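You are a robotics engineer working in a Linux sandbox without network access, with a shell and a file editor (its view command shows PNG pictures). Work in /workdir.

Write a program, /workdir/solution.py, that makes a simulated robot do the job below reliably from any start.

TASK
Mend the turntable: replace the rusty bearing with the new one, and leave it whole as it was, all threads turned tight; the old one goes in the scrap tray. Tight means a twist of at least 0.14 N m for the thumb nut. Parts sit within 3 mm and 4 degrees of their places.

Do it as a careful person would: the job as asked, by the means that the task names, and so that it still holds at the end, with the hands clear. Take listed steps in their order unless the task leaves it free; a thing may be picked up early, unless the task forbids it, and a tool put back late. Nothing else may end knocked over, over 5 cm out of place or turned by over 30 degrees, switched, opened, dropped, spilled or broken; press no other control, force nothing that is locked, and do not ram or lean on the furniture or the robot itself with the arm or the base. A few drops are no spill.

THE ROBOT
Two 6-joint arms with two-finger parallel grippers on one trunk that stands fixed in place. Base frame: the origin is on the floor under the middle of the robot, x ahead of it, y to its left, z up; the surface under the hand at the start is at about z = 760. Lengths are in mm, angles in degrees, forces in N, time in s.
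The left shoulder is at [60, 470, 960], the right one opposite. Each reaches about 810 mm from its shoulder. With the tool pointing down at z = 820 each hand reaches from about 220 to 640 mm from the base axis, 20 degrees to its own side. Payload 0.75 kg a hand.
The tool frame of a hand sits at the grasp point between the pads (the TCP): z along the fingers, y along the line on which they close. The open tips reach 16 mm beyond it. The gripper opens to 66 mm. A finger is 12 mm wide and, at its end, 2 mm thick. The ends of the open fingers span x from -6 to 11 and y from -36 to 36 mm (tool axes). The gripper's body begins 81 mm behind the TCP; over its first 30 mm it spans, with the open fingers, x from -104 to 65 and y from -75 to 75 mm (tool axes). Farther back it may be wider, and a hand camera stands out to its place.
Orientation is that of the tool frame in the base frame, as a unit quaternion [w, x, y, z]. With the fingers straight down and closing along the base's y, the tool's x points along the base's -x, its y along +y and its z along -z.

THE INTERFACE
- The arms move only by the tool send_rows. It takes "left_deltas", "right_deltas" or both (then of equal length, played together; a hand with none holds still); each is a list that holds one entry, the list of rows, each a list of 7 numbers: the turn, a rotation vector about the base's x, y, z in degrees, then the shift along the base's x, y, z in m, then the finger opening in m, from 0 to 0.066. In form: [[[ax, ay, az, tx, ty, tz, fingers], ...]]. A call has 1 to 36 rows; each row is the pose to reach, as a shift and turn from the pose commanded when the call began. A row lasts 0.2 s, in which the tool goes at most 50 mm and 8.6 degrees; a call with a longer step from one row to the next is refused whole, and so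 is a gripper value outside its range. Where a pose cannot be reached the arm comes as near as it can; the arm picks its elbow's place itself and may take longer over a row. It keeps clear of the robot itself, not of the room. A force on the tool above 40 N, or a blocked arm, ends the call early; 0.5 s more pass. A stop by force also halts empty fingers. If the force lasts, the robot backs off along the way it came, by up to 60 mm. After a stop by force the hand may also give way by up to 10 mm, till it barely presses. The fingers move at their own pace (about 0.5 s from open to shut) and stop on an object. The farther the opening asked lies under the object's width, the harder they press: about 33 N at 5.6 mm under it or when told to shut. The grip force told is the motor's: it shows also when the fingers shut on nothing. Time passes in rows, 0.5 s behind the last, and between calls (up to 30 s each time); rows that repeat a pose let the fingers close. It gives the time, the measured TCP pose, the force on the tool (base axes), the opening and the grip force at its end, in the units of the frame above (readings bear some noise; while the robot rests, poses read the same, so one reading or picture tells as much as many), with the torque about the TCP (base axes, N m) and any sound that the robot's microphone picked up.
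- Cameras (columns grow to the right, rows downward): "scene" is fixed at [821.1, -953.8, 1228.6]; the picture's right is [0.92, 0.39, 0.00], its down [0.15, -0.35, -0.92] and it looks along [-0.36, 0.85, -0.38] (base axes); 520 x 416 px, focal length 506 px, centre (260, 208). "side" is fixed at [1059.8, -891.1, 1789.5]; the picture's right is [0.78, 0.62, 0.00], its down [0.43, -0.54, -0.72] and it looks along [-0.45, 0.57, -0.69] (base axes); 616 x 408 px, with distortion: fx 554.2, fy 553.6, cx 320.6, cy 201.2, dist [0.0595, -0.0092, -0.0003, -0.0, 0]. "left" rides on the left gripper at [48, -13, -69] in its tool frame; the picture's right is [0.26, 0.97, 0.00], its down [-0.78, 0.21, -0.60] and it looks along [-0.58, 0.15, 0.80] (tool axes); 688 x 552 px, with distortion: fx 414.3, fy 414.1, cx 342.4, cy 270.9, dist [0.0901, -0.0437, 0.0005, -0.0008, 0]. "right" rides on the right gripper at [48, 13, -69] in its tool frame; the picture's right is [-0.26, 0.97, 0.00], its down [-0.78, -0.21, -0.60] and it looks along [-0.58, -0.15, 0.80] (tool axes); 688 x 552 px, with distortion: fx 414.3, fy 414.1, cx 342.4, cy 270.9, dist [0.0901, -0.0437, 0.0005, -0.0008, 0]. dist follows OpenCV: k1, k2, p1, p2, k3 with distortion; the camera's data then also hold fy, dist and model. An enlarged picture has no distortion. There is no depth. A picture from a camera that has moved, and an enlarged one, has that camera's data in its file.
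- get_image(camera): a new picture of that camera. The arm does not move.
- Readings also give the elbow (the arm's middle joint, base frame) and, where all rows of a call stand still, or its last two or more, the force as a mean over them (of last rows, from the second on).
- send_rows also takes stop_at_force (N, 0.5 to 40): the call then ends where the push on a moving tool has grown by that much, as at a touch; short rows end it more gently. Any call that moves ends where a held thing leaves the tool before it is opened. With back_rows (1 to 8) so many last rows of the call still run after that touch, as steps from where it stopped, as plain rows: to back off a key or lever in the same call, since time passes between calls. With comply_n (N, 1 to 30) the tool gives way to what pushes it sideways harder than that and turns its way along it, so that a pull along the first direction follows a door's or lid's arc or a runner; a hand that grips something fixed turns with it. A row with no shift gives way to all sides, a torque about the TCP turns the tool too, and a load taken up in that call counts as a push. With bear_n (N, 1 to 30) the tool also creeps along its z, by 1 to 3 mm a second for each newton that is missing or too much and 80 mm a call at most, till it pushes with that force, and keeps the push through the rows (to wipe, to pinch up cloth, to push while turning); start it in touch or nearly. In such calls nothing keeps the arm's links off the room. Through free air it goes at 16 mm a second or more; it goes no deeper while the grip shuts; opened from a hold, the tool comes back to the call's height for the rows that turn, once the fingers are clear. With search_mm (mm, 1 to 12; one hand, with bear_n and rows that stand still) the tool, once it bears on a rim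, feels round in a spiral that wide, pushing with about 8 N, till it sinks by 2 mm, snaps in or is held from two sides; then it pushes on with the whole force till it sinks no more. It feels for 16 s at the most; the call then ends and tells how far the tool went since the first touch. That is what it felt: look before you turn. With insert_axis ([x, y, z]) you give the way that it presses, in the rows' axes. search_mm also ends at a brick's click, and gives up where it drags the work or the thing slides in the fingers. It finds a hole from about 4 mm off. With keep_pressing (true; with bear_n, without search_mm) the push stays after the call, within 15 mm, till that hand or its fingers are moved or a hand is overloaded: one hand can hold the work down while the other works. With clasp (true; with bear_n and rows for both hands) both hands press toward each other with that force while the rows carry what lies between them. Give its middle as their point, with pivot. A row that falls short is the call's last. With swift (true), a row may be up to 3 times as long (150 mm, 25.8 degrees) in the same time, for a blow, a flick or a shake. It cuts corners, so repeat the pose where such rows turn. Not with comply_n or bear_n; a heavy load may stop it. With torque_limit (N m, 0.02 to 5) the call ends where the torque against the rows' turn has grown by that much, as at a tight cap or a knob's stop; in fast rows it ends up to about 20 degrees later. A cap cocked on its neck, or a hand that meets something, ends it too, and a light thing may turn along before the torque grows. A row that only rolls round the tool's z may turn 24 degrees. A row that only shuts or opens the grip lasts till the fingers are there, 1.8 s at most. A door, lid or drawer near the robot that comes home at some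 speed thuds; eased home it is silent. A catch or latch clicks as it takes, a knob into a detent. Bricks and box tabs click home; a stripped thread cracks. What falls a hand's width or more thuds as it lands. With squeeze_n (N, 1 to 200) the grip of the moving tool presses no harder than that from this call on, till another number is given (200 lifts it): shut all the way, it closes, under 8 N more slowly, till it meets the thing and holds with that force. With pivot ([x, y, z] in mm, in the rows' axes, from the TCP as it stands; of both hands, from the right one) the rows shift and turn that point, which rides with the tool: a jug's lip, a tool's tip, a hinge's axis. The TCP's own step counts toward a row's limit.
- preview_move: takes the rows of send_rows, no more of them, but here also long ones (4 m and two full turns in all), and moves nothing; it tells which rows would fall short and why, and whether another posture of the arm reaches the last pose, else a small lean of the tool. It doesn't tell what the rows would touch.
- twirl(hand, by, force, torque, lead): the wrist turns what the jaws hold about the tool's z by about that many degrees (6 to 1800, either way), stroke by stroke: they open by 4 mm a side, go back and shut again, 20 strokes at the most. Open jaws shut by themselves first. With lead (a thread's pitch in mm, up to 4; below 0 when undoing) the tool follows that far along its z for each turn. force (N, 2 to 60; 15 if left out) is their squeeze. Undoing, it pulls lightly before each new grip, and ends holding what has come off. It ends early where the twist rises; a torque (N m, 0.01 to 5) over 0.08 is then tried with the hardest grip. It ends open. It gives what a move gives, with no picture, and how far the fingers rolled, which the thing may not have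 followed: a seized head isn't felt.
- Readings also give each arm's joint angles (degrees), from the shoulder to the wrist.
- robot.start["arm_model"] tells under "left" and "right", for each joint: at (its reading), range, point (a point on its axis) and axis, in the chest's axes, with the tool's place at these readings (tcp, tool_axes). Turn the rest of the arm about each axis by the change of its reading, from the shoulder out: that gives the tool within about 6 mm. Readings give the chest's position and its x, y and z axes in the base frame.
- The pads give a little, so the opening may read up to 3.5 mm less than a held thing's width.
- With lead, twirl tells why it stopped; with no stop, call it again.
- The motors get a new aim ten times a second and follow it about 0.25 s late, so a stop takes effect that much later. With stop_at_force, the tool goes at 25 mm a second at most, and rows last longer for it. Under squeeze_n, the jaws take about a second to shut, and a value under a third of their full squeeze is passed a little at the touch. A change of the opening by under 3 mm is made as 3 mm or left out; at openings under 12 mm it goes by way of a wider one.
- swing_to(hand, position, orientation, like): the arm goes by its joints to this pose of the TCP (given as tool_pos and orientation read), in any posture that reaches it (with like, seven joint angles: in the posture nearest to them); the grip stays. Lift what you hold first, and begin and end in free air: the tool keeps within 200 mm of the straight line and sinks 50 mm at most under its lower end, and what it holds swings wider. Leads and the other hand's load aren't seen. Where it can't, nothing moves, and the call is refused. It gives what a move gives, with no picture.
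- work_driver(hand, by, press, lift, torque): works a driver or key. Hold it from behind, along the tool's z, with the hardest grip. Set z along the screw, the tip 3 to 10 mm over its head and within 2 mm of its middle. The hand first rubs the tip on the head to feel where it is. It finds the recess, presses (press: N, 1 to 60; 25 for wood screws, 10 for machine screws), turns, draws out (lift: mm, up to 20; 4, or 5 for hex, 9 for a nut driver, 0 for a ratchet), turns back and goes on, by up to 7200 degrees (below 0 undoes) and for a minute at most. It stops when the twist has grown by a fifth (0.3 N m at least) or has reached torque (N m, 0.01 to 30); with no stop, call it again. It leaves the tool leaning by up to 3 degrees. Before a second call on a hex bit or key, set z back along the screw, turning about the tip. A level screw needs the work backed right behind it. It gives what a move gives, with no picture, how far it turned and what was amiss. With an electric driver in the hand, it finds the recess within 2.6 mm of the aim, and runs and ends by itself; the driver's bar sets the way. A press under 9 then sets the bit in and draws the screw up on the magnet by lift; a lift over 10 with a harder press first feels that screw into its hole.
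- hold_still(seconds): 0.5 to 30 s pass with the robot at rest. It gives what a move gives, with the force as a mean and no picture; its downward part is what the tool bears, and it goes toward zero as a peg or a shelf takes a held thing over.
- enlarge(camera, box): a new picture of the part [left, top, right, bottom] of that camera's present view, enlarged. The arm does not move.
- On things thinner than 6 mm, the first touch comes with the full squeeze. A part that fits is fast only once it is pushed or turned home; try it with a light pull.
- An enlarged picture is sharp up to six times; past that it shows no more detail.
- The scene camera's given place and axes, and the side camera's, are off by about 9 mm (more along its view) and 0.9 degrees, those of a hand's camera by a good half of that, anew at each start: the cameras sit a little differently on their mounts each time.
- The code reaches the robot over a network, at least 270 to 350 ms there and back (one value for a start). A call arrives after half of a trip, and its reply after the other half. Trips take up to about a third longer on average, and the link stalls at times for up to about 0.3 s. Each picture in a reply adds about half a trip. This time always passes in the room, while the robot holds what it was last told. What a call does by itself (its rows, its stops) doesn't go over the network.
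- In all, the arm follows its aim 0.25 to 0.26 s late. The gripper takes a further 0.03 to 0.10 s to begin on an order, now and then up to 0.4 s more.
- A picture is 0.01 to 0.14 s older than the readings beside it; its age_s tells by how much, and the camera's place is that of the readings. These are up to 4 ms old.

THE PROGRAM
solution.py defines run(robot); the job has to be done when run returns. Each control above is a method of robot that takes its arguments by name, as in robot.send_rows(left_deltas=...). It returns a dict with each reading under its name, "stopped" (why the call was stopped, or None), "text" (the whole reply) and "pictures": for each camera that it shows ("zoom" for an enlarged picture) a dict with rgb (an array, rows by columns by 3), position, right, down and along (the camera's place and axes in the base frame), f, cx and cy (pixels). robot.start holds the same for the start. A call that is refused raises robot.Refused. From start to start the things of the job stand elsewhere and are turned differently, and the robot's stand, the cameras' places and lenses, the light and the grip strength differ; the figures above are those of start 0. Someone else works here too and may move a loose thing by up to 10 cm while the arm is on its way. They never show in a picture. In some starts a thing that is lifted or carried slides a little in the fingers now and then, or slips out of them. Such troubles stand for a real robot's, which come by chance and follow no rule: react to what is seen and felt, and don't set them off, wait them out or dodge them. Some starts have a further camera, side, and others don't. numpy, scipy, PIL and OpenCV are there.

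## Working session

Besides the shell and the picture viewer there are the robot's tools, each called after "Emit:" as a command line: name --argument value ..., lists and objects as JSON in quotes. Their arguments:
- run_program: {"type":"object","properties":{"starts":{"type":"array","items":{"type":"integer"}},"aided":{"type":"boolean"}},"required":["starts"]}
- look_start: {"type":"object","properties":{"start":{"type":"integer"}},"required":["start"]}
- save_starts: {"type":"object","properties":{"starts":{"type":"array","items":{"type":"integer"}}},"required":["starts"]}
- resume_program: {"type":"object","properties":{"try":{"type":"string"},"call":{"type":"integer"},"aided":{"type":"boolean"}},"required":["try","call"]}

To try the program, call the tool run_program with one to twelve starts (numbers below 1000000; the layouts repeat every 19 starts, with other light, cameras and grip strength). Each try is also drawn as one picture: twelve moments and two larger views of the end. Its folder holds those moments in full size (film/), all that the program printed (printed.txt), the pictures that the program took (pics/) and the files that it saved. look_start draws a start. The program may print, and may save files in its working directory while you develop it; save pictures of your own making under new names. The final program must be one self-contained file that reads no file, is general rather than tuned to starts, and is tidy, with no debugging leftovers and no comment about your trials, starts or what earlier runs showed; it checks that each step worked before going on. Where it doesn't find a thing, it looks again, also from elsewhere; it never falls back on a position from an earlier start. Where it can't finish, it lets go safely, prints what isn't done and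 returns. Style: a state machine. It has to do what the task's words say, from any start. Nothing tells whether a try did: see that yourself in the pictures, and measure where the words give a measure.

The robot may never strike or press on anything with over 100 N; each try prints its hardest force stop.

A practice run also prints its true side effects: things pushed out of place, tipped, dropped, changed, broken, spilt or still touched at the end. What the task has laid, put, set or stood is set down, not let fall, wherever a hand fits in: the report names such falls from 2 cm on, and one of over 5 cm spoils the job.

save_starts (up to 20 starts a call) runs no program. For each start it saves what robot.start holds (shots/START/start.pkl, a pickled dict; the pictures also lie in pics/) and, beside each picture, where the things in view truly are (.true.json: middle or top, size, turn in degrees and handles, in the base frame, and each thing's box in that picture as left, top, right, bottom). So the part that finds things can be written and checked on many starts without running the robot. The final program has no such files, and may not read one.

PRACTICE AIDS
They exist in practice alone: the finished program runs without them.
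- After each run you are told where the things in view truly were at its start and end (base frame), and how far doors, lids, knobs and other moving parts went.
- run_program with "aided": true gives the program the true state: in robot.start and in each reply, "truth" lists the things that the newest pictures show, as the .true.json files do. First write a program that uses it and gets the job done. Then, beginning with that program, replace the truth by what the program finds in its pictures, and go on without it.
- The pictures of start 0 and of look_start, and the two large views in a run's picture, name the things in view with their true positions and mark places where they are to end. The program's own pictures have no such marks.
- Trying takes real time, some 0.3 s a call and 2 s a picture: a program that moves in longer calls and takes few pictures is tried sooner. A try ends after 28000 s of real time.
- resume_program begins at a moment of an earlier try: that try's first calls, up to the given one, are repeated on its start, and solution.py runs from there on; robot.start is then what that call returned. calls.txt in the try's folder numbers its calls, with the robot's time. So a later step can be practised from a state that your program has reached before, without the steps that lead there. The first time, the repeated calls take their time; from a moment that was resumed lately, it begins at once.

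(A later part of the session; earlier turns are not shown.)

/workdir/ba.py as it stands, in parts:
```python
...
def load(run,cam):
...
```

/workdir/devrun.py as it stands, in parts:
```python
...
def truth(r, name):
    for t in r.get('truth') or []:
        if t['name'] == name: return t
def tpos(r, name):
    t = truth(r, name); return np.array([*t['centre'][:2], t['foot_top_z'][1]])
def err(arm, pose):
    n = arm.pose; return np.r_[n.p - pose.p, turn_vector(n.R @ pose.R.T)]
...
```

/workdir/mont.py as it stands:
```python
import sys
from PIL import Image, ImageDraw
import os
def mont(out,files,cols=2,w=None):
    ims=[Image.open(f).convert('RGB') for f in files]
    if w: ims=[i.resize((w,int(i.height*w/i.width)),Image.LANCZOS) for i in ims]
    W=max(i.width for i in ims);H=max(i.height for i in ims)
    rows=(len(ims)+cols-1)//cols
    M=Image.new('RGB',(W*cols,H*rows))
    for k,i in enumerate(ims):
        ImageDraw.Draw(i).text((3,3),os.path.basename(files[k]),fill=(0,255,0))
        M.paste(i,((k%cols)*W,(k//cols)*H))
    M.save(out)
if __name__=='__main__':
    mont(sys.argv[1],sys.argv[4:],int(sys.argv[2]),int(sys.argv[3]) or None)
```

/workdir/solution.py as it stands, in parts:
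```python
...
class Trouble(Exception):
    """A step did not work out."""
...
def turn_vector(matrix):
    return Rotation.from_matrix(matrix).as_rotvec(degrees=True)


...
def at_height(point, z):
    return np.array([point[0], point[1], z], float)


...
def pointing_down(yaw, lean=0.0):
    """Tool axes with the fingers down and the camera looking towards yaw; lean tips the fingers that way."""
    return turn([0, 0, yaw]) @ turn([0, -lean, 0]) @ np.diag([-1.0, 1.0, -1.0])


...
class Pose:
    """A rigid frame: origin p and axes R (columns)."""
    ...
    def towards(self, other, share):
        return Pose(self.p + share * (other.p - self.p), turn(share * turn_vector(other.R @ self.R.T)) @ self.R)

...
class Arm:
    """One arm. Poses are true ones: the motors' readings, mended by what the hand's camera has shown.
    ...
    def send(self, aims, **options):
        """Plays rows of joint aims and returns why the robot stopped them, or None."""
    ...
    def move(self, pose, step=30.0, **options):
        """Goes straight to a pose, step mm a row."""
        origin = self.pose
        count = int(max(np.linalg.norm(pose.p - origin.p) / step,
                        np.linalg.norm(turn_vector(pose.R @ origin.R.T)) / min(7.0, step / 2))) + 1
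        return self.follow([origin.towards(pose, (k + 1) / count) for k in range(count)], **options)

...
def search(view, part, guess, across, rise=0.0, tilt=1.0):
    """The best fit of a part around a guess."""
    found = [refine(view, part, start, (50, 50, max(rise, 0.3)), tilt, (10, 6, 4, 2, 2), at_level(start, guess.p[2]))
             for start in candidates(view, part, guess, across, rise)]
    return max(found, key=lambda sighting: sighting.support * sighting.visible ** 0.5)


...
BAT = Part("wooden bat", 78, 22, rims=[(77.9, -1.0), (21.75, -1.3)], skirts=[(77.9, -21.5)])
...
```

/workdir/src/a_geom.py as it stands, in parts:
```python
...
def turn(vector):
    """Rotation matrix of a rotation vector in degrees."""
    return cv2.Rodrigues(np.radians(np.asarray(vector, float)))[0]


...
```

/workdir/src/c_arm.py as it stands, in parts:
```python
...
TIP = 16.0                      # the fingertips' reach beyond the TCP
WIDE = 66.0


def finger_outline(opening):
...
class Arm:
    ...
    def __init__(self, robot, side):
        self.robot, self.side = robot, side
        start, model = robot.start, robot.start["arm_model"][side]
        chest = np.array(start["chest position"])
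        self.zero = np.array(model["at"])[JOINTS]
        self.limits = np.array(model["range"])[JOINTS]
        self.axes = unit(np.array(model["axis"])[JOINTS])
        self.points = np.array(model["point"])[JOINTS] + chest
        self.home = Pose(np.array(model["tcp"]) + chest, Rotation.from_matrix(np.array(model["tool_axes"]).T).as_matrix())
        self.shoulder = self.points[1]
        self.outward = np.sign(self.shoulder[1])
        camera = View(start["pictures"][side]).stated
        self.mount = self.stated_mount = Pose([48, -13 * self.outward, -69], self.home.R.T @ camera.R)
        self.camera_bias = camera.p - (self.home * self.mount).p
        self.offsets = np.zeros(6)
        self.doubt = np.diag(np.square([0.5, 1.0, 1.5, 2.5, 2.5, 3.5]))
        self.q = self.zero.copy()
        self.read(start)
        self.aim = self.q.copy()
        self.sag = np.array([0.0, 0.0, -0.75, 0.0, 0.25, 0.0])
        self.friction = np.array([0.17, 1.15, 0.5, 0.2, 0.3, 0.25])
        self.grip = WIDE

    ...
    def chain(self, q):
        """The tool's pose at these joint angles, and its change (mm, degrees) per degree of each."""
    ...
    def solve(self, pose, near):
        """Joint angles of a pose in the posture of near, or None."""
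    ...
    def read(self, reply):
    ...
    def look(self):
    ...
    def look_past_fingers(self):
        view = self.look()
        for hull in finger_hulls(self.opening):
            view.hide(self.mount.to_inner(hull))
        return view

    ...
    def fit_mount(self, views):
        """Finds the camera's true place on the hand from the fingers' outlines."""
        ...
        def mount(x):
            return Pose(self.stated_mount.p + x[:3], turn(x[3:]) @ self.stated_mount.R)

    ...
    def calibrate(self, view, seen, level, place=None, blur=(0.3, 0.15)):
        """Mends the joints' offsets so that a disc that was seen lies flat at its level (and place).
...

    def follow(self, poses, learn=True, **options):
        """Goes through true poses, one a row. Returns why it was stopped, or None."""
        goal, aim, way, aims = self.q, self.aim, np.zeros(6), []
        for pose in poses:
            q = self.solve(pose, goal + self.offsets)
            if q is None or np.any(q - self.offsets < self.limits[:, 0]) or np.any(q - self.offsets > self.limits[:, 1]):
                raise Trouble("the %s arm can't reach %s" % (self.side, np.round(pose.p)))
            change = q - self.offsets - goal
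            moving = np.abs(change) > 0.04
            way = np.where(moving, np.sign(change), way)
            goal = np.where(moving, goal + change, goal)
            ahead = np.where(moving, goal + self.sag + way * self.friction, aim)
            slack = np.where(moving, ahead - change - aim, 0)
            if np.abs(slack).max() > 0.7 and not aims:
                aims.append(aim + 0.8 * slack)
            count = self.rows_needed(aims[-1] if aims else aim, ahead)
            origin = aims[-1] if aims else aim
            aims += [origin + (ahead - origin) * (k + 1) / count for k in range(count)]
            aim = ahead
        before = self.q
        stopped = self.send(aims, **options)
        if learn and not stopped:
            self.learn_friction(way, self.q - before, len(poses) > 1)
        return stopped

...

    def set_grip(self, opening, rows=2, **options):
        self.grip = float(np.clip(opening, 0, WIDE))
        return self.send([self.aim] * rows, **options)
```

```bash
cd /workdir; head -48 runs/007_start8/printed.txt
```

```text
J1 big dq [ 1.66  0.27 -0.42  0.02  0.09 -0.4 ] lead [ 0.5   0.77 -1.5  -0.7   0.47  0.11]
J1 dq [ 0.05  0.12 -0.2  -0.02  0.09  0.  ] lead [ 0.48  0.65 -1.31 -0.69  0.37  0.11]
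J1 dq [ 0.01  0.13 -0.28  0.    0.1  -0.  ] lead [ 0.5   0.52 -1.03 -0.69  0.27  0.11]
J1 dq [ 0.05 -0.02 -0.    0.02  0.01 -0.  ] lead [ 0.47  0.54 -1.02 -0.71  0.26  0.11]
J1 dq [ 0.03  0.04 -0.03 -0.02  0.    0.  ] lead [ 0.47  0.51 -0.99 -0.69  0.26  0.11]
J1 dq [ 0.04  0.04 -0.07  0.01  0.01 -0.  ] lead [ 0.46  0.47 -0.92 -0.7   0.25  0.11]
J1 dq [ 0.06 -0.   -0.01 -0.02 -0.01  0.  ] lead [ 0.44  0.47 -0.91 -0.68  0.25  0.11]
J1 dq [-0.02  0.01  0.    0.09 -0.    0.  ] lead [ 0.48  0.47 -0.92 -0.78  0.25  0.11]
J1 dq [ 0.    0.01 -0.    0.   -0.01 -0.2 ] lead [ 0.51  0.46 -0.91 -0.78  0.26  0.31]
J1 dq [ 0.    0.01 -0.    0.   -0.01 -0.  ] lead [ 0.53  0.45 -0.91 -0.78  0.27  0.31]
J1 dq [ 0.05  0.09 -0.1   0.02  0.01 -0.  ] lead [ 0.52  0.36 -0.81 -0.8   0.26  0.31]
J1 dq [ 0.01  0.21 -0.4   0.    0.2  -0.  ] lead [ 0.54  0.15 -0.41 -0.8   0.06  0.31]
J1 dq [-0.01 -0.01 -0.01 -0.    0.    0.  ] lead [ 0.58  0.17 -0.41 -0.8   0.06  0.31]
J1 dq [ 0.06  0.02 -0.07 -0.02  0.01  0.  ] lead [ 0.55  0.15 -0.33 -0.78  0.05  0.31]
J1 dq [ 0.    0.   -0.    0.   -0.01 -0.  ] lead [ 0.58  0.14 -0.33 -0.78  0.05  0.31]
rad big dq [ 0.08  3.78 -4.81 -0.01  3.1   0.1 ] lead [ 0.5   0.37 -0.52 -0.77 -0.05  0.21]
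zero dq [ 0.01  0.12 -0.28  0.    0.11 -0.  ] lead [ 0.49  0.24 -0.24 -0.78 -0.16  0.21]
zero dq [ 0.01  0.   -0.02  0.01 -0.03 -0.  ] lead [ 0.48  0.24 -0.21 -0.78 -0.13  0.21]
zero dq [-0.    0.04 -0.1  -0.    0.08 -0.  ] lead [ 0.48  0.2  -0.12 -0.78 -0.21  0.21]
jig dq [ 0.01  0.03 -0.03  0.    0.01  1.1 ] lead [ 0.47  0.17 -0.09 -0.79 -0.22  0.61]
jig dq [ 0.    0.01  0.02  0.   -0.08 -0.8 ] lead [ 0.46  0.16 -0.11 -0.79 -0.14 -0.09]
jig dq [ 0.01  0.01  0.29  0.   -0.21  0.7 ] lead [ 0.46  0.16 -0.4  -0.79  0.08  0.71]
jig dq [ 0.01  0.02  0.01  0.    0.   -0.7 ] lead [ 0.45  0.14 -0.41 -0.79  0.08 -0.09]
rad dq [ 0.01  0.01  0.01  0.    0.   -0.  ] lead [ 0.45  0.19 -0.54 -0.79  0.13 -0.09]
rad dq [0.   0.   0.02 0.   0.02 0.  ] lead [ 0.45  0.25 -0.68 -0.79  0.17 -0.09]
rad dq [ 0.01  0.03 -0.04  0.   -0.   -0.  ] lead [ 0.44  0.28 -0.76 -0.8   0.23 -0.09]
rad dq [-0.    0.03 -0.1  -0.    0.08 -0.  ] lead [ 0.44  0.31 -0.78 -0.8   0.21 -0.09]
rad dq [ 0.   -0.01 -0.01  0.   -0.   -0.  ] lead [ 0.43  0.37 -0.89 -0.8   0.28 -0.09]
rad dq [ 0.01  0.03 -0.07  0.    0.01 -0.  ] lead [ 0.43  0.4  -0.94 -0.8   0.32 -0.09]
rad dq [0. 0. 0. 0. 0. 0.] lead [ 0.43  0.46 -1.06 -0.8   0.38 -0.09]
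rad dq [ 0.    0.   -0.    0.   -0.01 -0.  ] lead [ 0.42  0.52 -1.18 -0.8   0.45 -0.09]
rad dq [ 0.03  0.26 -0.48 -0.02  0.25  0.  ] lead [ 0.39  0.32 -0.81 -0.78  0.26 -0.09]
rad dq [ 0.    0.03 -0.08  0.    0.   -0.  ] lead [ 0.38  0.35 -0.85 -0.78  0.32 -0.09]
rad dq [ 0.    0.   -0.03  0.    0.07 -0.  ] lead [ 0.38  0.41 -0.94 -0.78  0.31 -0.09]
rad dq [ 0.    0.02 -0.07 -0.    0.02  0.  ] lead [ 0.38  0.45 -0.99 -0.78  0.35 -0.09]
rad dq [ 0.01  0.35 -0.66  0.    0.36 -0.  ] lead [ 0.37  0.16 -0.45 -0.78  0.06 -0.09]
rad dq [ 0.01  0.03 -0.08  0.    0.01 -0.  ] lead [ 0.36  0.2  -0.49 -0.79  0.11 -0.09]
rad back dq [-0.02 -3.22  8.61  0.09 -4.37 -0.4 ] lead [ 0.38 -2.58  0.9  -0.88 -0.52  0.31]
zero dq [ 0.01 -0.07  0.11  0.   -0.01 -0.  ] lead [ 0.38 -2.51  0.79 -0.88 -0.51  0.31]
zero dq [ 0.   -0.02  0.    0.    0.01  0.  ] lead [ 0.38 -2.5   0.79 -0.88 -0.52  0.31]
zero dq [ 0.03 -0.04  0.06 -0.09 -0.02 -0.  ] lead [ 0.35 -2.46  0.72 -0.79 -0.5   0.31]
jig dq [ 0.   -0.09  0.42  0.   -0.39  1.4 ] lead [ 0.35 -2.38  0.31 -0.79 -0.11  0.41]
jig dq [-0.01 -0.05  0.12 -0.   -0.01 -1.  ] lead [ 0.36 -2.32  0.19 -0.79 -0.1  -0.09]
jig dq [-0.   -0.05  0.27 -0.   -0.11  0.8 ] lead [ 0.36 -2.27 -0.08 -0.79  0.    0.61]
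jig dq [-0.   -0.04  0.03 -0.   -0.   -0.7 ] lead [ 0.37 -2.23 -0.11 -0.79  0.01 -0.19]
J6 big dq [ 0.02 -0.14  0.1   0.01 -0.07  2.4 ] lead [ 0.35 -2.09 -0.21 -0.79  0.08  0.41]
J6 dq [ 0.   -0.04  0.07  0.   -0.01 -0.  ] lead [ 0.35 -2.05 -0.28 -0.79  0.09  0.51]
J6 dq [ 0.   -0.05  0.02 -0.   -0.01 -0.  ] lead [ 0.35 -2.01 -0.3  -0.79  0.09  0.61]
```

```bash
cd /workdir
cat > e6.py <<'EOF'
def main(robot):
    L=Arm(robot,'left');R=Arm(robot,'right');c=tpos(robot.start,'wooden bat')
    R.move(Pose([260,-190,1080],pointing_down(0)))
    L.move(Pose(c+[0,0,80],pointing_down(-45)))
    base=L.aim.copy();rng=np.random.default_rng(1)
    for mode in range(3):
        for i in range(24):
            d=rng.choice([-1,1],6)*(np.array([0.35,2.6,1.3,0.5,0.9,0.7])+rng.uniform(0,1,6)*np.array([0.4,0.6,1.0,0.2,0.6,0.5]))
            a=L.aim+d
            for j in range(6):
                if abs(a[j]-base[j])>[1.5,4,3,1,2,2][j]: a[j]=L.aim[j]-d[j]
            z=np.array([0,0,0,0,0,1.0]);o=L.aim
            rows=[o+(a-o)*k for k in (0.5,0.8,0.93,1)]
            if mode==0: rows+=[a]*4
            if mode==1: rows+=[a+z*0.7,a-z*0.7,a+z*0.7,a]
            if mode==2: rows=[r+z*(-1)**k*1.0 for k,r in enumerate(rows)]+[a+z,a-z,a+z,a]
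            L.send(rows)
EOF
cat src/[a-f]_*.py devrun.py e6.py > solution.py
```

```text
(no output)
```

Emit:
run_program --starts '[8]' --aided true

```text
start 8: the program ran to its end; ended at 185 s after 74 calls; force stops 0; side effects: none; picture: runs/008_start8/film.png
truly, at the start (base frame, mm): turntable foot middle [434.0, 73.0, 824.0], turned -108.0 degrees; new bearing middle [374.0, -150.0, 776.0], turned -100.0 degrees; turntable plate middle [434.0, 73.0, 843.0], turned -108.0 degrees; wooden bat middle [434.0, 73.0, 867.0], turned -108.0 degrees; thumb nut middle [434.0, 73.0, 872.0], turned -108.0 degrees; rusty bearing middle [434.0, 73.0, 816.0], turned -108.0 degrees; whirler scrap top [462.0, -177.0, 774.0], turned -90.0 degrees; scrap tray middle [462.0, -177.0, 783.0], turned -90.0 degrees; repair board middle [401.0, 47.0, 778.0], turned -90.0 degrees
truly, at the end (base frame, mm): turntable foot middle [434.0, 73.0, 824.0], turned -108.0 degrees; new bearing middle [374.0, -150.0, 776.0], turned -100.0 degrees; turntable plate middle [434.0, 73.0, 843.0], turned -108.0 degrees; wooden bat middle [434.0, 73.0, 867.0], turned -108.0 degrees; thumb nut middle [434.0, 73.0, 872.0], turned -108.0 degrees; rusty bearing middle [434.0, 73.0, 816.0], turned -108.0 degrees; whirler scrap top [462.0, -177.0, 774.0], turned -90.0 degrees; repair board middle [401.0, 47.0, 778.0], turned -90.0 degrees; scrap tray middle [462.0, -177.0, 783.0], turned -90.0 degrees; painted plate middle [699.0, -18.0, 771.0], turned -90.0 degrees; phone middle [659.0, 283.0, 765.0], turned -126.0 degrees; palette middle [799.0, 142.0, 766.0], turned -52.0 degrees
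```

```bash
cd /workdir; cat > an5.py <<'EOF'
from dev import *
L=pickle.load(open('runs/008_start8/log.pkl','rb'))
R=[e for e in L if e['kind']=='rows' and e['side']=='left'][1:]
for m in range(3):
    E=R[m*24:m*24+24]
    way=np.array([np.sign(e['aims'][-1]-e['a0']) for e in E]);lead=np.array([e['aims'][-1]-e['q'] for e in E]);dq=np.array([e['q']-e['q0'] for e in E])
    res=np.zeros_like(lead)
    for j in range(6):
        A=np.c_[np.ones(24),way[:,j]];x=np.linalg.lstsq(A,lead[:,j],rcond=None)[0];res[:,j]=lead[:,j]-A@x
        print(m,j,x,'sd',res[:,j].std().round(3))
    print(np.corrcoef(res.T)[1:3])
    if m: 
        for w,l,r,d in list(zip(way,lead,res,dq))[:12]: print(w.astype(int),l,r,d)
EOF
python3 an5.py
```

```text
0 0 [0.34 0.12] sd 0.09
0 1 [-0.66  1.3 ] sd 0.193
0 2 [-0.82  0.06] sd 0.398
0 3 [-0.83  0.21] sd 0.093
0 4 [0.29 0.07] sd 0.313
0 5 [0.29 0.21] sd 0.132
[[ 0.24  1.   -0.6   0.01  0.68  0.05]
 [-0.03 -0.6   1.   -0.22 -0.69  0.02]]
1 0 [0.39 0.08] sd 0.058
1 1 [-0.72  1.26] sd 0.204
1 2 [-0.69  0.25] sd 0.534
1 3 [-0.86  0.05] sd 0.09
1 4 [0.24 0.08] sd 0.32
1 5 [ 0.18 -0.03] sd 0.131
[[-0.2   1.   -0.72  0.38  0.69 -0.22]
 [ 0.11 -0.72  1.   -0.55 -0.83  0.07]]
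[ 1 -1  1 -1 -1  1] [ 0.44 -2.02 -0.18 -1.   -0.11  0.12] [-0.04 -0.04  0.26 -0.09 -0.27 -0.03] [ 0.22 -2.69  1.31 -0.09 -0.69  0.7 ]
[ 1  1  1  1 -1 -1] [ 0.53  0.54 -0.74 -0.89  0.24  0.34] [ 0.06 -0.01 -0.3  -0.08  0.08  0.13] [ 0.27  0.14  2.05  0.49 -1.52 -1.4 ]
[-1  1 -1  1 -1  1] [ 0.35  0.3  -1.08 -0.86  0.61  0.28] [ 0.03 -0.25 -0.13 -0.06  0.45  0.14] [-0.5   3.4  -0.99  0.5  -1.49  0.8 ]
[ 1 -1 -1 -1  1 -1] [ 0.49 -2.16  0.09 -1.   -0.11  0.37] [ 0.02 -0.18  1.04 -0.09 -0.43  0.16] [ 0.32 -0.2  -3.21 -0.49  1.99 -0.8 ]
[-1 -1  1  1 -1 -1] [ 0.34 -2.36  0.43 -0.84 -0.46  0.14] [ 0.03 -0.38  0.87 -0.03 -0.62 -0.08] [-0.36 -2.41  1.04  0.38 -0.8  -0.7 ]
[ 1  1 -1 -1  1 -1] [ 0.51  0.33 -0.75 -0.93 -0.02  0.07] [ 0.03 -0.22  0.2  -0.02 -0.34 -0.14] [ 0.52 -0.05 -0.22 -0.59  0.91 -0.8 ]
[ 1 -1  1  1 -1  1] [ 0.41 -2.02  0.15 -0.85 -0.48  0.02] [-0.07 -0.04  0.59 -0.04 -0.64 -0.12] [ 0.8  -0.5   0.49  0.6  -0.81  0.8 ]
[-1  1  1 -1  1  1] [ 0.24  0.36 -0.64 -0.83  0.16  0.28] [-0.07 -0.19 -0.2   0.08 -0.16  0.14] [-0.43  0.59  2.12 -0.68  0.73  0.9 ]
[-1  1  1  1  1 -1] [ 0.45  0.69 -1.06 -0.78  0.56  0.11] [ 0.14  0.14 -0.62  0.03  0.23 -0.1 ] [-0.57  2.31  2.68  0.57  1.08 -0.7 ]
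[ 1 -1 -1 -1 -1 -1] [ 0.49 -1.97 -0.53 -0.99  0.21  0.32] [ 0.01  0.01  0.42 -0.08  0.05  0.11] [ 0.42 -0.27 -2.39 -0.39 -0.81 -1.2 ]
[-1  1 -1  1  1  1] [ 0.23  0.66 -1.3  -0.56  0.55  0.02] [-0.08  0.11 -0.35  0.25  0.23 -0.13] [-0.12  0.2  -1.09  0.19  0.71  1.2 ]
[ 1 -1 -1  1 -1  1] [ 0.48 -1.93 -0.01 -0.94  0.04  0.02] [ 0.01  0.04  0.94 -0.13 -0.12 -0.12] [ 0.12 -0.03 -2.8   0.91 -0.98  0.7 ]
2 0 [0.38 0.1 ] sd 0.053
2 1 [-0.65  1.16] sd 0.142
2 2 [-0.84  0.05] sd 0.322
2 3 [-0.86  0.05] sd 0.069
2 4 [0.27 0.05] sd 0.187
2 5 [ 0.12 -0.01] sd 0.1
[[ 0.    1.   -0.55 -0.17  0.75  0.3 ]
 [-0.16 -0.55  1.    0.21 -0.67 -0.11]]
[-1 -1 -1  1 -1  1] [ 0.28 -1.64 -0.85 -0.95  0.42  0.15] [ 0.    0.16  0.05 -0.14  0.19  0.04] [-0.48 -0.66 -2.38  0.61 -1.    0.8 ]
[ 1  1  1  1  1 -1] [ 0.44  0.4  -1.02 -0.86  0.24  0.04] [-0.05 -0.11 -0.22 -0.05 -0.08 -0.09] [ 0.48  0.89  1.89  0.59  1.6  -0.7 ]
[-1 -1 -1 -1 -1 -1] [ 0.23 -1.86 -0.66 -0.89  0.29 -0.06] [-0.05 -0.05  0.24  0.01  0.06 -0.19] [-0.45 -0.53 -2.02 -0.58 -1.51 -0.6 ]
[ 1  1  1  1  1 -1] [ 0.56  0.5  -1.2  -0.93  0.27  0.16] [ 0.08 -0.01 -0.41 -0.11 -0.05  0.03] [ 0.14  0.82  2.1   0.68  1.49 -1.3 ]
[ 1  1  1 -1  1  1] [ 0.46  0.6  -1.3  -0.82  0.41  0.21] [-0.02  0.08 -0.51  0.08  0.09  0.09] [ 0.55  2.88  2.2  -0.78  1.31  1.1 ]
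[-1 -1 -1 -1 -1 -1] [ 0.3  -1.79 -0.8  -0.91  0.21  0.12] [ 0.02  0.02  0.1  -0.   -0.02 -0.01] [-0.54 -0.46 -2.06 -0.42 -0.88 -1.  ]
[-1 -1  1 -1  1  1] [ 0.2  -1.89 -0.37 -0.97  0.19  0.11] [-0.08 -0.08  0.42 -0.06 -0.13 -0.01] [-0.46 -2.72  1.75 -0.49  1.26  1.1 ]
[-1  1 -1  1 -1 -1] [ 0.34  0.22 -0.51 -0.76 -0.13  0.14] [ 0.06 -0.3   0.39  0.05 -0.36  0.01] [-0.8   0.9  -1.58  0.3  -0.68 -1.1 ]
[-1 -1  1 -1  1  1] [ 0.4  -1.77 -0.72 -1.03  0.35  0.2 ] [ 0.12  0.04  0.08 -0.12  0.03  0.08] [-0.71 -0.83  1.59 -0.3   0.61  1.  ]
[ 1  1 -1  1 -1  1] [ 0.53  0.49 -1.01 -0.83  0.27  0.13] [ 0.05 -0.02 -0.11 -0.01  0.04  0.01] [ 0.58  0.78 -1.41  0.39 -1.1   1.2 ]
[-1 -1 -1 -1 -1  1] [ 0.28 -1.88 -0.14 -0.81 -0.26  0.1 ] [ 0.01 -0.07  0.76  0.09 -0.49 -0.02] [-0.28 -0.59 -2.67 -0.59 -0.78  0.9 ]
[ 1  1  1  1 -1 -1] [ 0.45  0.8  -0.74 -0.82  0.34  0.28] [-0.04  0.29  0.05 -0.01  0.11  0.15] [ 0.32  0.48  2.87  0.71 -1.53 -1.3 ]
```

```bash
cd /workdir; cat > an5.py <<'EOF'
from dev import *
L=pickle.load(open('runs/008_start8/log.pkl','rb'))
R=[e for e in L if e['kind']=='rows' and e['side']=='left'][1:]
for m in range(3):
    E=R[m*24:m*24+24]
    way=np.array([np.sign(e['aims'][-1]-e['a0']) for e in E]);lead=np.array([e['aims'][-1]-e['q'] for e in E]);dq=np.array([e['q']-e['q0'] for e in E])
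    A=np.c_[np.ones(24),way];x=np.linalg.lstsq(A,lead,rcond=None)[0];print(x.T,'sd',(lead-A@x).std(0))
E=R[:24]
for e in E: print(e['aims'][-1]-e['a0'],e['aims'][-1]-e['q'],e['r']['left_contact_force'],e['r']['left_moment'])
print(E[0]['q'])
EOF
python3 an5.py
```

```text
[[ 0.34  0.11  0.01  0.03 -0.06  0.03  0.  ]
 [-0.66 -0.02  1.34  0.08 -0.05  0.1   0.01]
 [-0.81  0.05 -0.18  0.02  0.03 -0.12 -0.13]
 [-0.83 -0.   -0.    0.    0.21 -0.01  0.01]
 [ 0.3  -0.09  0.13  0.18  0.    0.18  0.05]
 [ 0.29  0.01  0.01  0.01 -0.04  0.04  0.2 ]] sd [0.07 0.16 0.35 0.09 0.23 0.12]
[[ 0.39  0.09  0.    0.01  0.01  0.01 -0.02]
 [-0.71  0.02  1.27 -0.01 -0.04  0.05  0.07]
 [-0.69  0.04 -0.34  0.15  0.11 -0.04 -0.15]
 [-0.85 -0.04  0.02 -0.01  0.05  0.03  0.02]
 [ 0.25 -0.1   0.11 -0.07 -0.06  0.03  0.1 ]
 [ 0.18 -0.   -0.01  0.   -0.01 -0.   -0.04]] sd [0.05 0.18 0.41 0.06 0.27 0.13]
[[ 0.38  0.1   0.01 -0.01  0.    0.01  0.  ]
 [-0.65  0.02  1.16 -0.02 -0.01 -0.02 -0.01]
 [-0.85 -0.14 -0.1   0.14  0.01 -0.03  0.03]
 [-0.86  0.   -0.01 -0.01  0.05 -0.01 -0.01]
 [ 0.27  0.04 -0.02 -0.05  0.01  0.06 -0.01]
 [ 0.13 -0.02  0.03  0.04 -0.02 -0.02 -0.  ]] sd [0.05 0.14 0.26 0.07 0.18 0.09]
[-0.73  2.79  1.72  0.67 -1.15 -0.97] [ 0.28  0.52 -0.41 -0.73  0.11  0.03] [-5.8, 6.0, 2.1] [0.13, 0.04, 0.07]
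[-0.48 -3.07 -1.6  -0.59  0.98  0.9 ] [ 0.26 -1.83 -1.1  -0.9   0.29  0.43] [10.7, -11.4, -1.2] [0.14, 0.26, -0.03]
[ 0.46 -2.89  2.28 -0.69 -1.33  0.97] [ 0.48 -2.01 -0.21 -0.91  0.06  0.7 ] [21.3, -19.2, 3.8] [0.14, 0.28, -0.02]
[ 0.56  2.67 -1.92  0.66  1.27 -1.16] [ 0.22  0.37 -0.71 -0.46  0.14  0.05] [-15.0, 16.0, -5.0] [-0.08, -0.19, 0.02]
[-0.37 -2.98  2.15  0.62  1.06 -1.12] [ 0.16 -1.85 -0.47 -0.64  0.51  0.23] [18.4, -19.7, 2.4] [-0.12, -0.29, 0.01]
[ 0.41  3.09 -1.98 -0.66  1.01  1.1 ] [ 0.48  0.76 -1.05 -1.09  0.32  0.43] [-11.3, 12.2, -2.4] [-0.02, 0.14, -0.03]
[-0.69 -3.13 -1.77 -0.55 -0.9   1.02] [ 0.11 -2.19 -0.85 -0.94 -0.01  0.45] [-0.5, -0.9, -6.4] [0.01, 0.11, -0.04]
[-0.44  2.98  2.11  0.69  0.99 -0.94] [ 0.27  0.65 -0.43 -0.74  0.66  0.31] [-1.9, 1.3, 3.4] [-0.11, -0.27, 0.05]
[ 0.36  3.   -2.22 -0.67 -1.43  1.03] [ 0.5   0.32 -0.28 -1.02 -0.17  0.34] [-4.2, 4.5, 2.0] [0.12, 0.25, -0.05]
[ 0.68 -2.64  2.13  0.53  1.13 -0.86] [ 0.39 -1.78 -0.81 -0.59  0.77 -0.02] [18.6, -19.6, 1.3] [-0.13, -0.28, 0.0]
[-0.35  2.76  1.72 -0.52 -1.28 -0.89] [ 0.24  0.77 -0.8  -0.91  0.39  0.09] [-0.3, 0.7, 4.2] [0.04, 0.21, 0.01]
[-0.7  -2.98 -2.11  0.57 -1.23 -0.8 ] [ 0.16 -2.23 -0.23 -0.73 -0.25 -0.11] [6.1, -6.0, -2.9] [0.17, 0.01, 0.03]
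[ 0.38  2.75 -2.06 -0.64 -0.98  0.89] [ 0.54  0.32 -0.78 -1.17 -0.2   0.78] [-16.7, 17.7, -3.3] [0.08, 0.29, -0.04]
[ 0.58 -3.1   2.03  0.57  1.17 -0.88] [ 0.51 -1.9  -0.54 -0.7   0.39 -0.  ] [20.8, -20.7, 2.1] [0.09, -0.09, 0.01]
[-0.48 -2.79 -1.88 -0.69  1.36  1.1 ] [ 0.32 -1.77 -0.93 -1.2   0.32  0.49] [15.5, -16.8, 2.5] [0.15, 0.3, -0.03]
[ 0.63  2.9   1.38  0.6  -1.03  0.77] [ 0.34  0.55 -1.05 -0.61  0.19  0.36] [-17.8, 20.1, -6.5] [-0.13, -0.25, 0.01]
[ 0.66  2.92 -1.45  0.69  1.14 -0.85] [ 0.52  0.93 -1.41 -0.6   0.54  0.21] [-3.4, 3.6, 2.9] [0.22, 0.07, 0.02]
[ 0.43 -2.84  1.53 -0.67  1.13  1.19] [ 0.62 -1.87 -1.05 -1.08  0.38  0.6 ] [3.6, -4.0, -4.3] [-0.29, -0.12, -0.02]
[-0.47  2.84  2.24  0.54 -1.49  1.08] [ 0.16  0.95 -1.25 -0.54  0.86  0.28] [3.9, -3.8, 4.8] [0.24, 0.17, -0.08]
[ 0.5  -2.9  -1.32 -0.6   1.48 -0.84] [ 0.5  -1.89 -0.37 -1.12 -0.24  0.13] [-4.5, 5.1, -8.3] [-0.21, -0.16, 0.04]
[-0.71  2.61  1.6  -0.7  -1.06 -1.12] [ 0.34  0.68 -1.31 -1.04  0.82  0.01] [-5.9, 6.0, -0.9] [-0.13, -0.26, 0.04]
[-0.5  -3.06 -1.33  0.59  1.12  0.94] [ 0.24 -2.19 -0.79 -0.55  0.2   0.55] [2.2, -1.7, -7.0] [-0.14, -0.25, -0.03]
[ 0.51  3.07 -1.91 -0.67 -1.34  1.  ] [ 0.44  0.91 -1.84 -1.03  0.6   0.65] [-13.2, 13.6, -2.7] [0.15, 0.25, -0.05]
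[-0.38 -3.18 -1.84  0.65  1.22 -1.01] [ 0.08 -2.02 -1.13 -0.56  0.4   0.04] [3.0, -3.0, -5.7] [-0.04, -0.19, 0.02]
[45.52 45.73 45.52  1.61 92.4   0.4 ]
```

```bash
cd /workdir; cat > an5.py <<'EOF'
from dev import *
L=pickle.load(open('runs/008_start8/log.pkl','rb'))
class Rb: pass
rb=Rb();rb.start=pickle.load(open('shots/8/start.pkl','rb'));A_=Arm(rb,'left')
R=[e for e in L if e['kind']=='rows' and e['side']=='left'][1:]
J=A_.chain(R[0]['q'])[1];Rz=turn([0,0,45.5]);J=np.vstack([Rz@J[:3],Rz@J[3:]]);print(J)
for m in range(3):
    E=R[m*24:m*24+24]
    way=np.array([np.sign(e['aims'][-1]-e['a0']) for e in E]);lead=np.array([e['aims'][-1]-e['q'] for e in E]);dq=np.array([e['q']-e['q0'] for e in E])
    res=np.zeros_like(lead)
    for j in range(6):
        A=np.c_[np.ones(24),way[:,j]];x=np.linalg.lstsq(A,lead[:,j],rcond=None)[0];res[:,j]=lead[:,j]-A@x
    print(m,(res@J.T).std(0))
EOF
python3 an5.py
```

```text
[[-0.1  -0.68 -3.59  0.   -3.48 -0.  ]
 [-9.49  0.    0.   -3.48  0.01  0.  ]
 [ 0.   -9.49 -5.02  0.1   0.22 -0.  ]
 [ 0.    0.    0.   -1.   -0.    0.06]
 [ 0.    1.    1.    0.    1.    0.03]
 [-1.    0.    0.    0.02 -0.03  1.  ]]
0 [1.04 0.74 1.73 0.1  0.34 0.13]
1 [1.11 0.51 1.89 0.09 0.28 0.13]
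2 [0.86 0.46 1.43 0.07 0.26 0.09]
```

```bash
cd /workdir
python3 mont.py tmp/m.png 2 688 runs/006_start8/pics/003_left.png runs/006_start8/pics/009_left.png runs/006_start8/pics/012_left.png runs/006_start8/pics/017_left.png
```

```text
(no output)
```

View /workdir/tmp/m.png

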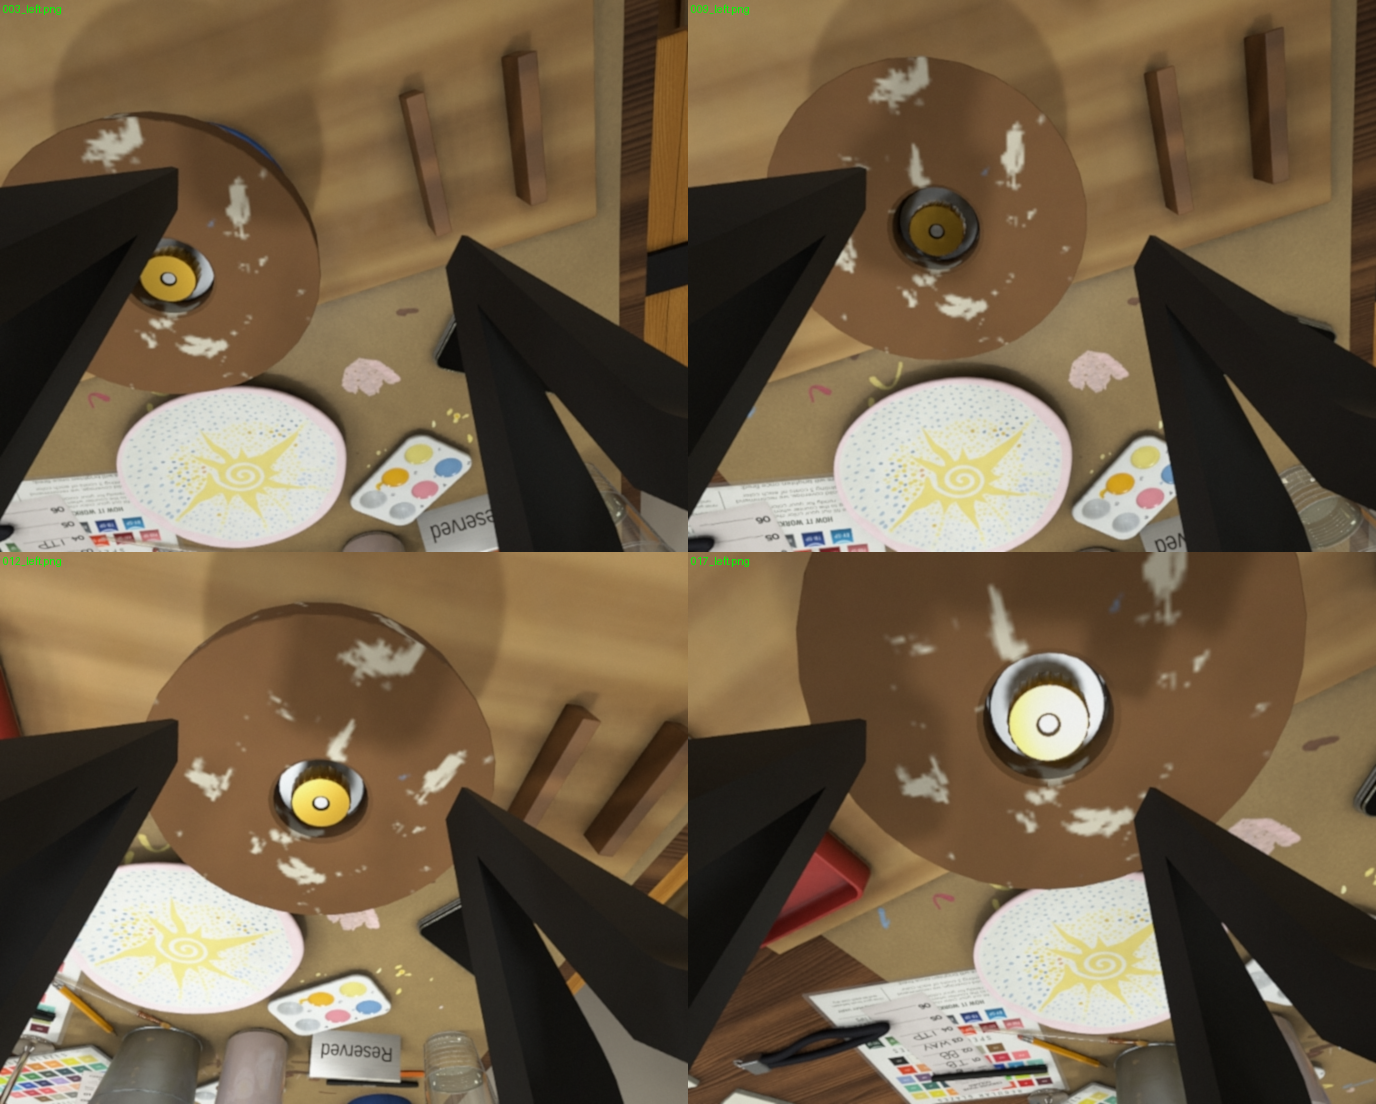

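```bash
cd /workdir; python3 - <<'EOF'
s=open('src/c_arm.py').read()
i=s.index('    def follow(self');j=s.index('    def set_grip')
new='''    def follow(self, poses, learn=True, rest=3, **options):
        """Goes through true poses, one a row, and rests for some rows. Returns why it was stopped, or None."""
        goal, aim, way, aims = self.q, self.aim, np.zeros(6), []
        for pose in poses:
            q = self.solve(pose, goal + self.offsets)
            if q is None or np.any(q - self.offsets < self.limits[:, 0]) or np.any(q - self.offsets > self.limits[:, 1]):
                raise Trouble("the %s arm can't reach %s" % (self.side, np.round(pose.p)))
            change = q - self.offsets - goal
            moving = np.abs(change) > 0.04
            way = np.where(moving, np.sign(change), way)
            goal = np.where(moving, goal + change, goal)
            ahead = np.where(moving, goal + self.sag + way * self.friction, aim)
            slack = np.where(moving, ahead - change - aim, 0)
            if np.abs(slack).max() > 0.7 and not aims:
                aims.append(aim + 0.8 * slack)
            origin = aims[-1] if aims else aim
            count = self.rows_needed(origin, ahead)
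            aims += [origin + (ahead - origin) * (k + 1) / count for k in range(count)]
            aim = ahead
        aims += [aim + SHIVER * (-1) ** k for k in range(rest)] + [aim]
        before = self.q
        stopped = self.send(aims, **options)
        if learn and not stopped:
            self.learn_friction(way, self.q - before)
        return stopped

    def rows_needed(self, a, b):
        a, b = self.chain(a)[0], self.chain(b)[0]
        return int(max(np.linalg.norm(b.p - a.p) / 46, np.linalg.norm(turn_vector(b.R @ a.R.T)) / 8)) + 1

    def learn_friction(self, way, moved):
        lead = self.aim - self.q - self.sag
        surprise = lead - way * self.friction
        far = np.abs(moved[:3]).max() > 6
        dragged = (way != 0) & ((way * moved > 0.08) | (way * surprise > 0) | far)
        surprise = np.where(dragged, surprise, lead - np.clip(lead, -self.friction, self.friction))
        self.sag += (0.5 if far else 0.3) * surprise
        self.friction[1] = np.clip(self.friction[1] + 0.2 * way[1] * surprise[1] * dragged[1], 0.3, 2.5)

    def move(self, pose, step=30.0, **options):
        """Goes straight to a pose, step mm a row."""
        origin = self.pose
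        count = int(max(np.linalg.norm(pose.p - origin.p) / step,
                        np.linalg.norm(turn_vector(pose.R @ origin.R.T)) / min(7.0, step / 2))) + 1
        return self.follow([origin.towards(pose, (k + 1) / count) for k in range(count)], **options)

    def settle(self, pose, within=0.7, step=15.0, tries=8):
        """Goes to a pose in free air and trims till the fingertips are within so many mm."""
        for _ in range(tries):
            now = self.pose
            miss = (now.p + TIP * now.axis - pose.p - TIP * pose.axis) * [1, 1, 0.5]
            if np.linalg.norm(miss) < within and np.linalg.norm(turn_vector(pose.R @ now.R.T)) < within:
                return True
            if self.move(pose, step):
                raise Trouble("the %s arm ran into something" % self.side)
        return False

    def relax(self):
        """Takes the push off all joints."""
        aim = self.q + self.sag
        self.send([self.aim + (aim - self.aim) * k for k in (0.5, 1)])

'''
s=s[:i]+new+s[j:]
s=s.replace("self.friction = np.array([0.17, 1.15, 0.5, 0.2, 0.3, 0.25])","self.friction = np.array([0.11, 1.2, 0.15, 0.07, 0.08, 0.0])")
s=s.replace("WIDE = 66.0\n","WIDE = 66.0\nSHIVER = np.array([0, 0, 0, 0, 0, 0.9])     # a slight roll to and fro lets the joints settle\n")
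open('src/c_arm.py','w').write(s)
EOF
cat > e7.py <<'EOF'
def main(robot):
    L=Arm(robot,'left');R=Arm(robot,'right');c=tpos(robot.start,'wooden bat');b=np.array(truth(robot.start,'repair board')['centre'])
    def rep(tag,T=None): print(tag,'t',L.reply.get('t'),'p',L.pose.p,'err',err(L,T) if T else '','w',L.opening,'gf',L.grip_force,'F',L.reply['left_contact_force'],L.reply.get('sound',''))
    def tr(names):
        r=robot.get_image(camera='scene')
        for n in names:
            t=truth(r,n)
            if t: print('   T',n,t['centre'],t.get('tilt'),t.get('yaw'))
    R.move(Pose([260,-190,1080],pointing_down(0)))
    L.move(Pose(at_height(c+[-40,90,0],1000),pointing_down(-30,-10)))
    v1=L.look();L.set_grip(30);v2=L.look();L.set_grip(61)
    print('mount',L.fit_mount([v1,v2]),L.mount.p,turn_vector(L.mount.R@L.stated_mount.R.T))
    place=None;g=Pose(c)
    for d,yaw,lean in (([-20,40,130],-30,-15),([-50,0,90],0,0),([0,70,80],-90,0),([0,0,60],-45,0)):
        L.move(Pose(c+d,pointing_down(yaw,lean)));v=L.look_past_fingers()
        s=search(v,BAT,g,25,12,5)
        g=L.calibrate(v,s.pose,878,place);place=g.p;print('   ',g.p,g.axis,L.offsets)
    yaw=-20;Rg=pointing_down(yaw)
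    def batgrip(centre,depth): return Pose(centre+Rg@[-2.9,50.5,depth-TIP],Rg)
    L.move(batgrip(place,-25));v=L.look_past_fingers();s=search(v,BAT,g,5,3,2);g=L.calibrate(v,s.pose,878,place);print(s.pose.p,g.p)
    for d in (-6,2,7):
        T=batgrip(place,d);print(L.settle(T,0.8));rep('down',T)
    L.look();L.relax();L.set_grip(0,4);rep('shut',T);L.look()
    T=batgrip(place,-35);L.move(T,5);rep('up',T);L.look();tr(['wooden bat'])
    rest=np.array([b[0]+70,b[1]+235,795+22])+at_height(place-c,0)
    L.move(batgrip(at_height(rest,915),0));L.look()
    T=batgrip(rest,-3);L.move(T,15);rep('over',T);L.look()
    T=batgrip(rest,11);L.move(T,4,learn=False);rep('set',T);L.relax();L.set_grip(64,3);rep('open');L.look()
    L.move(batgrip(rest,-90),15);L.look();tr(['wooden bat'])
    for d,yaw,lean in (([-50,0,90],0,0),([0,70,80],-90,0),([0,0,50],-45,0)):
        L.move(Pose(place+d,pointing_down(yaw,lean)));L.look()
    L.set_grip(40);Rg=pointing_down(-45)
    for z in (900,884.5):
        T=Pose(at_height(place,z),Rg);print(L.settle(T,0.8));rep('nut',T)
    L.look();L.relax();rep('relaxed',T)
    for k in range(3):
        r=robot.twirl(hand='left',by=-720,force=20,lead=-1.0);print(r['text']);L.read(r);rep('twirl',T);L.look();tr(['thumb nut','turntable plate','turntable foot'])
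        if L.opening<30: break
EOF
cat src/[a-f]_*.py devrun.py e7.py > solution.py
```

```text
(no output)
```

Emit:
run_program --starts '[8]' --aided true

```text
start 8: the program ran to its end; ended at 152 s after 61 calls; force stops 0; side effects: whirler nut is still touched; picture: runs/009_start8/film.png
truly, at the start (base frame, mm): turntable foot middle [434.0, 73.0, 824.0], turned -108.0 degrees; new bearing middle [374.0, -150.0, 776.0], turned -100.0 degrees; turntable plate middle [434.0, 73.0, 843.0], turned -108.0 degrees; wooden bat middle [434.0, 73.0, 867.0], turned -108.0 degrees; thumb nut middle [434.0, 73.0, 872.0], turned -108.0 degrees; rusty bearing middle [434.0, 73.0, 816.0], turned -108.0 degrees; whirler scrap top [462.0, -177.0, 774.0], turned -90.0 degrees; scrap tray middle [462.0, -177.0, 783.0], turned -90.0 degrees; repair board middle [401.0, 47.0, 778.0], turned -90.0 degrees
truly, at the end (base frame, mm): turntable foot middle [434.0, 73.0, 824.0], turned -108.0 degrees; new bearing middle [374.0, -150.0, 776.0], turned -100.0 degrees; turntable plate middle [433.0, 73.0, 843.0], turned -108.0 degrees; wooden bat middle [474.0, 281.0, 806.0], turned -110.0 degrees; thumb nut middle [434.0, 73.0, 872.0], turned 31.0 degrees; rusty bearing middle [434.0, 73.0, 816.0], turned -108.0 degrees; whirler scrap top [463.0, -177.0, 774.0], turned -90.0 degrees; repair board middle [401.0, 47.0, 778.0], turned -90.0 degrees; scrap tray middle [463.0, -177.0, 783.0], turned -90.0 degrees; painted plate middle [699.0, -18.0, 771.0], turned -90.0 degrees; phone middle [659.0, 283.0, 765.0], turned -126.0 degrees; palette middle [799.0, 142.0, 766.0], turned -52.0 degrees; angled brush middle [816.0, -123.0, 764.0], turned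 48.0 degrees
7  80.66 877.98] [-0.  0.  1.] [-0.17  0.14 -0.19 -2.62 -0.14 -1.54]
[441.25  81.25 878.17] [441.    80.79 877.95]
True
down t 31.1 p [461.05 127.38 901.23] err [-0.02  0.26  1.25 -0.16 -0.21 -0.21] w 61.0 gf 0.1 F [-4.0, 3.0, 2.7] 
True
down t 34.8 p [460.77 127.13 891.96] err [-0.29  0.01 -0.02 -0.03 -0.03 -0.14] w 61.0 gf 0.1 F [-6.3, 5.3, 1.6] 
True
down t 40.5 p [460.55 127.13 885.93] err [-0.52  0.   -1.05  0.04  0.02  0.02] w 61.0 gf 0.1 F [-10.9, 9.4, 0.4] 
shut t 44.4 p [460.57 127.14 886.34] err [-0.5   0.01 -0.64  0.13 -0.02 -0.03] w 56.4 gf 32.5 F [7.0, -5.2, -1.2] 
up t 48.7 p [459.75 127.75 923.59] err [-1.31  0.63 -5.39  0.59  0.39  0.03] w 56.2 gf 31.8 F [5.9, -6.3, -6.7] 
   T wooden bat [433.0, 74.0, 905.0] 1 -109.0
over t 57.1 p [497.45 335.63 835.94] err [-0.61 -0.49 -0.06 -0.04  0.22 -0.38] w 56.2 gf 32.1 F [-2.1, 0.8, 0.4] 
set t 60.2 p [498.77 335.48 825.16] err [ 0.7  -0.65  3.16 -0.32 -0.14 -0.36] w 56.2 gf 32.0 F [3.7, -1.0, 9.3] 
open t 63.1 p [498.39 335.37 825.21] err  w 64.3 gf 0.2 F [3.8, -2.0, -3.4] 
   T wooden bat [474.0, 281.0, 806.0] 0 -110.0
False
nut t 99.5 p [440.36  79.54 897.41] err [-0.71 -1.13 -2.59  0.06  0.08 -0.15] w 40.4 gf 0.0 F [4.4, -4.2, 4.2] 
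True
nut t 101.4 p [441.68  80.77 884.45] err [ 0.61  0.11 -0.05 -0.04 -0.01  0.05] w 40.4 gf 0.1 F [5.6, -5.2, 4.5] 
relaxed t 103.2 p [441.78  80.93 885.7 ] err [0.71 0.26 1.2  0.05 0.07 0.06] w 40.4 gf 0.1 F [-9.9, 10.7, -2.3] 
t: 150.6
left_tool_pos: [432.9, 75.8, 886.9]
left_orientation: [0.026, 0.869, -0.494, -0.006]
left_contact_force: [-0.1, -1.7, 0.5]
left_moment: [0.15, -0.07, -0.14]
left_grip_width: 27.1
left_gripper_force: 17.9
left_joint angles: [45.5, 42.5, 0.0, 58.0, 3.1, 79.2, 165.6]
left_elbow: [233.0, 294.0, 1141.0]
right_tool_pos: [258.0, -191.3, 1094.3]
right_orientation: [0.009, 0.0, 1.0, 0.011]
right_contact_force: [0.0, 1.1, 0.1]
right_moment: [-0.01, 0.01, -0.01]
right_grip_width: 66.0
right_gripper_force: 0.1
right_joint angles: [54.6, -4.1, 0.0, 88.3, 0.0, 94.3, 54.6]
right_elbow: [82.0, -439.1, 1263.9]
chest position: [-0.1, -0.0, 960.0]
chest axes: [[1.0, 0.0, 0.0], [0.0, 1.0, 0.0], [0.0, 0.0, 1.0]]
fingers rolled: -154.0
strokes: 6
stopped: the arm has no room for the strokes
twirl t 150.6 p [440.78  81.87 886.1 ] err [ -0.29   1.21   1.6   -0.08   0.76 163.96] w 27.1 gf 17.9 F [-0.1, -1.7, 0.5] 
   T thumb nut [434.0, 73.0, 872.0] 0 31.0
   T turntable plate [433.0, 73.0, 843.0] 0 -108.0
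   T turntable foot [434.0, 73.0, 824.0] 0 -108.0
```

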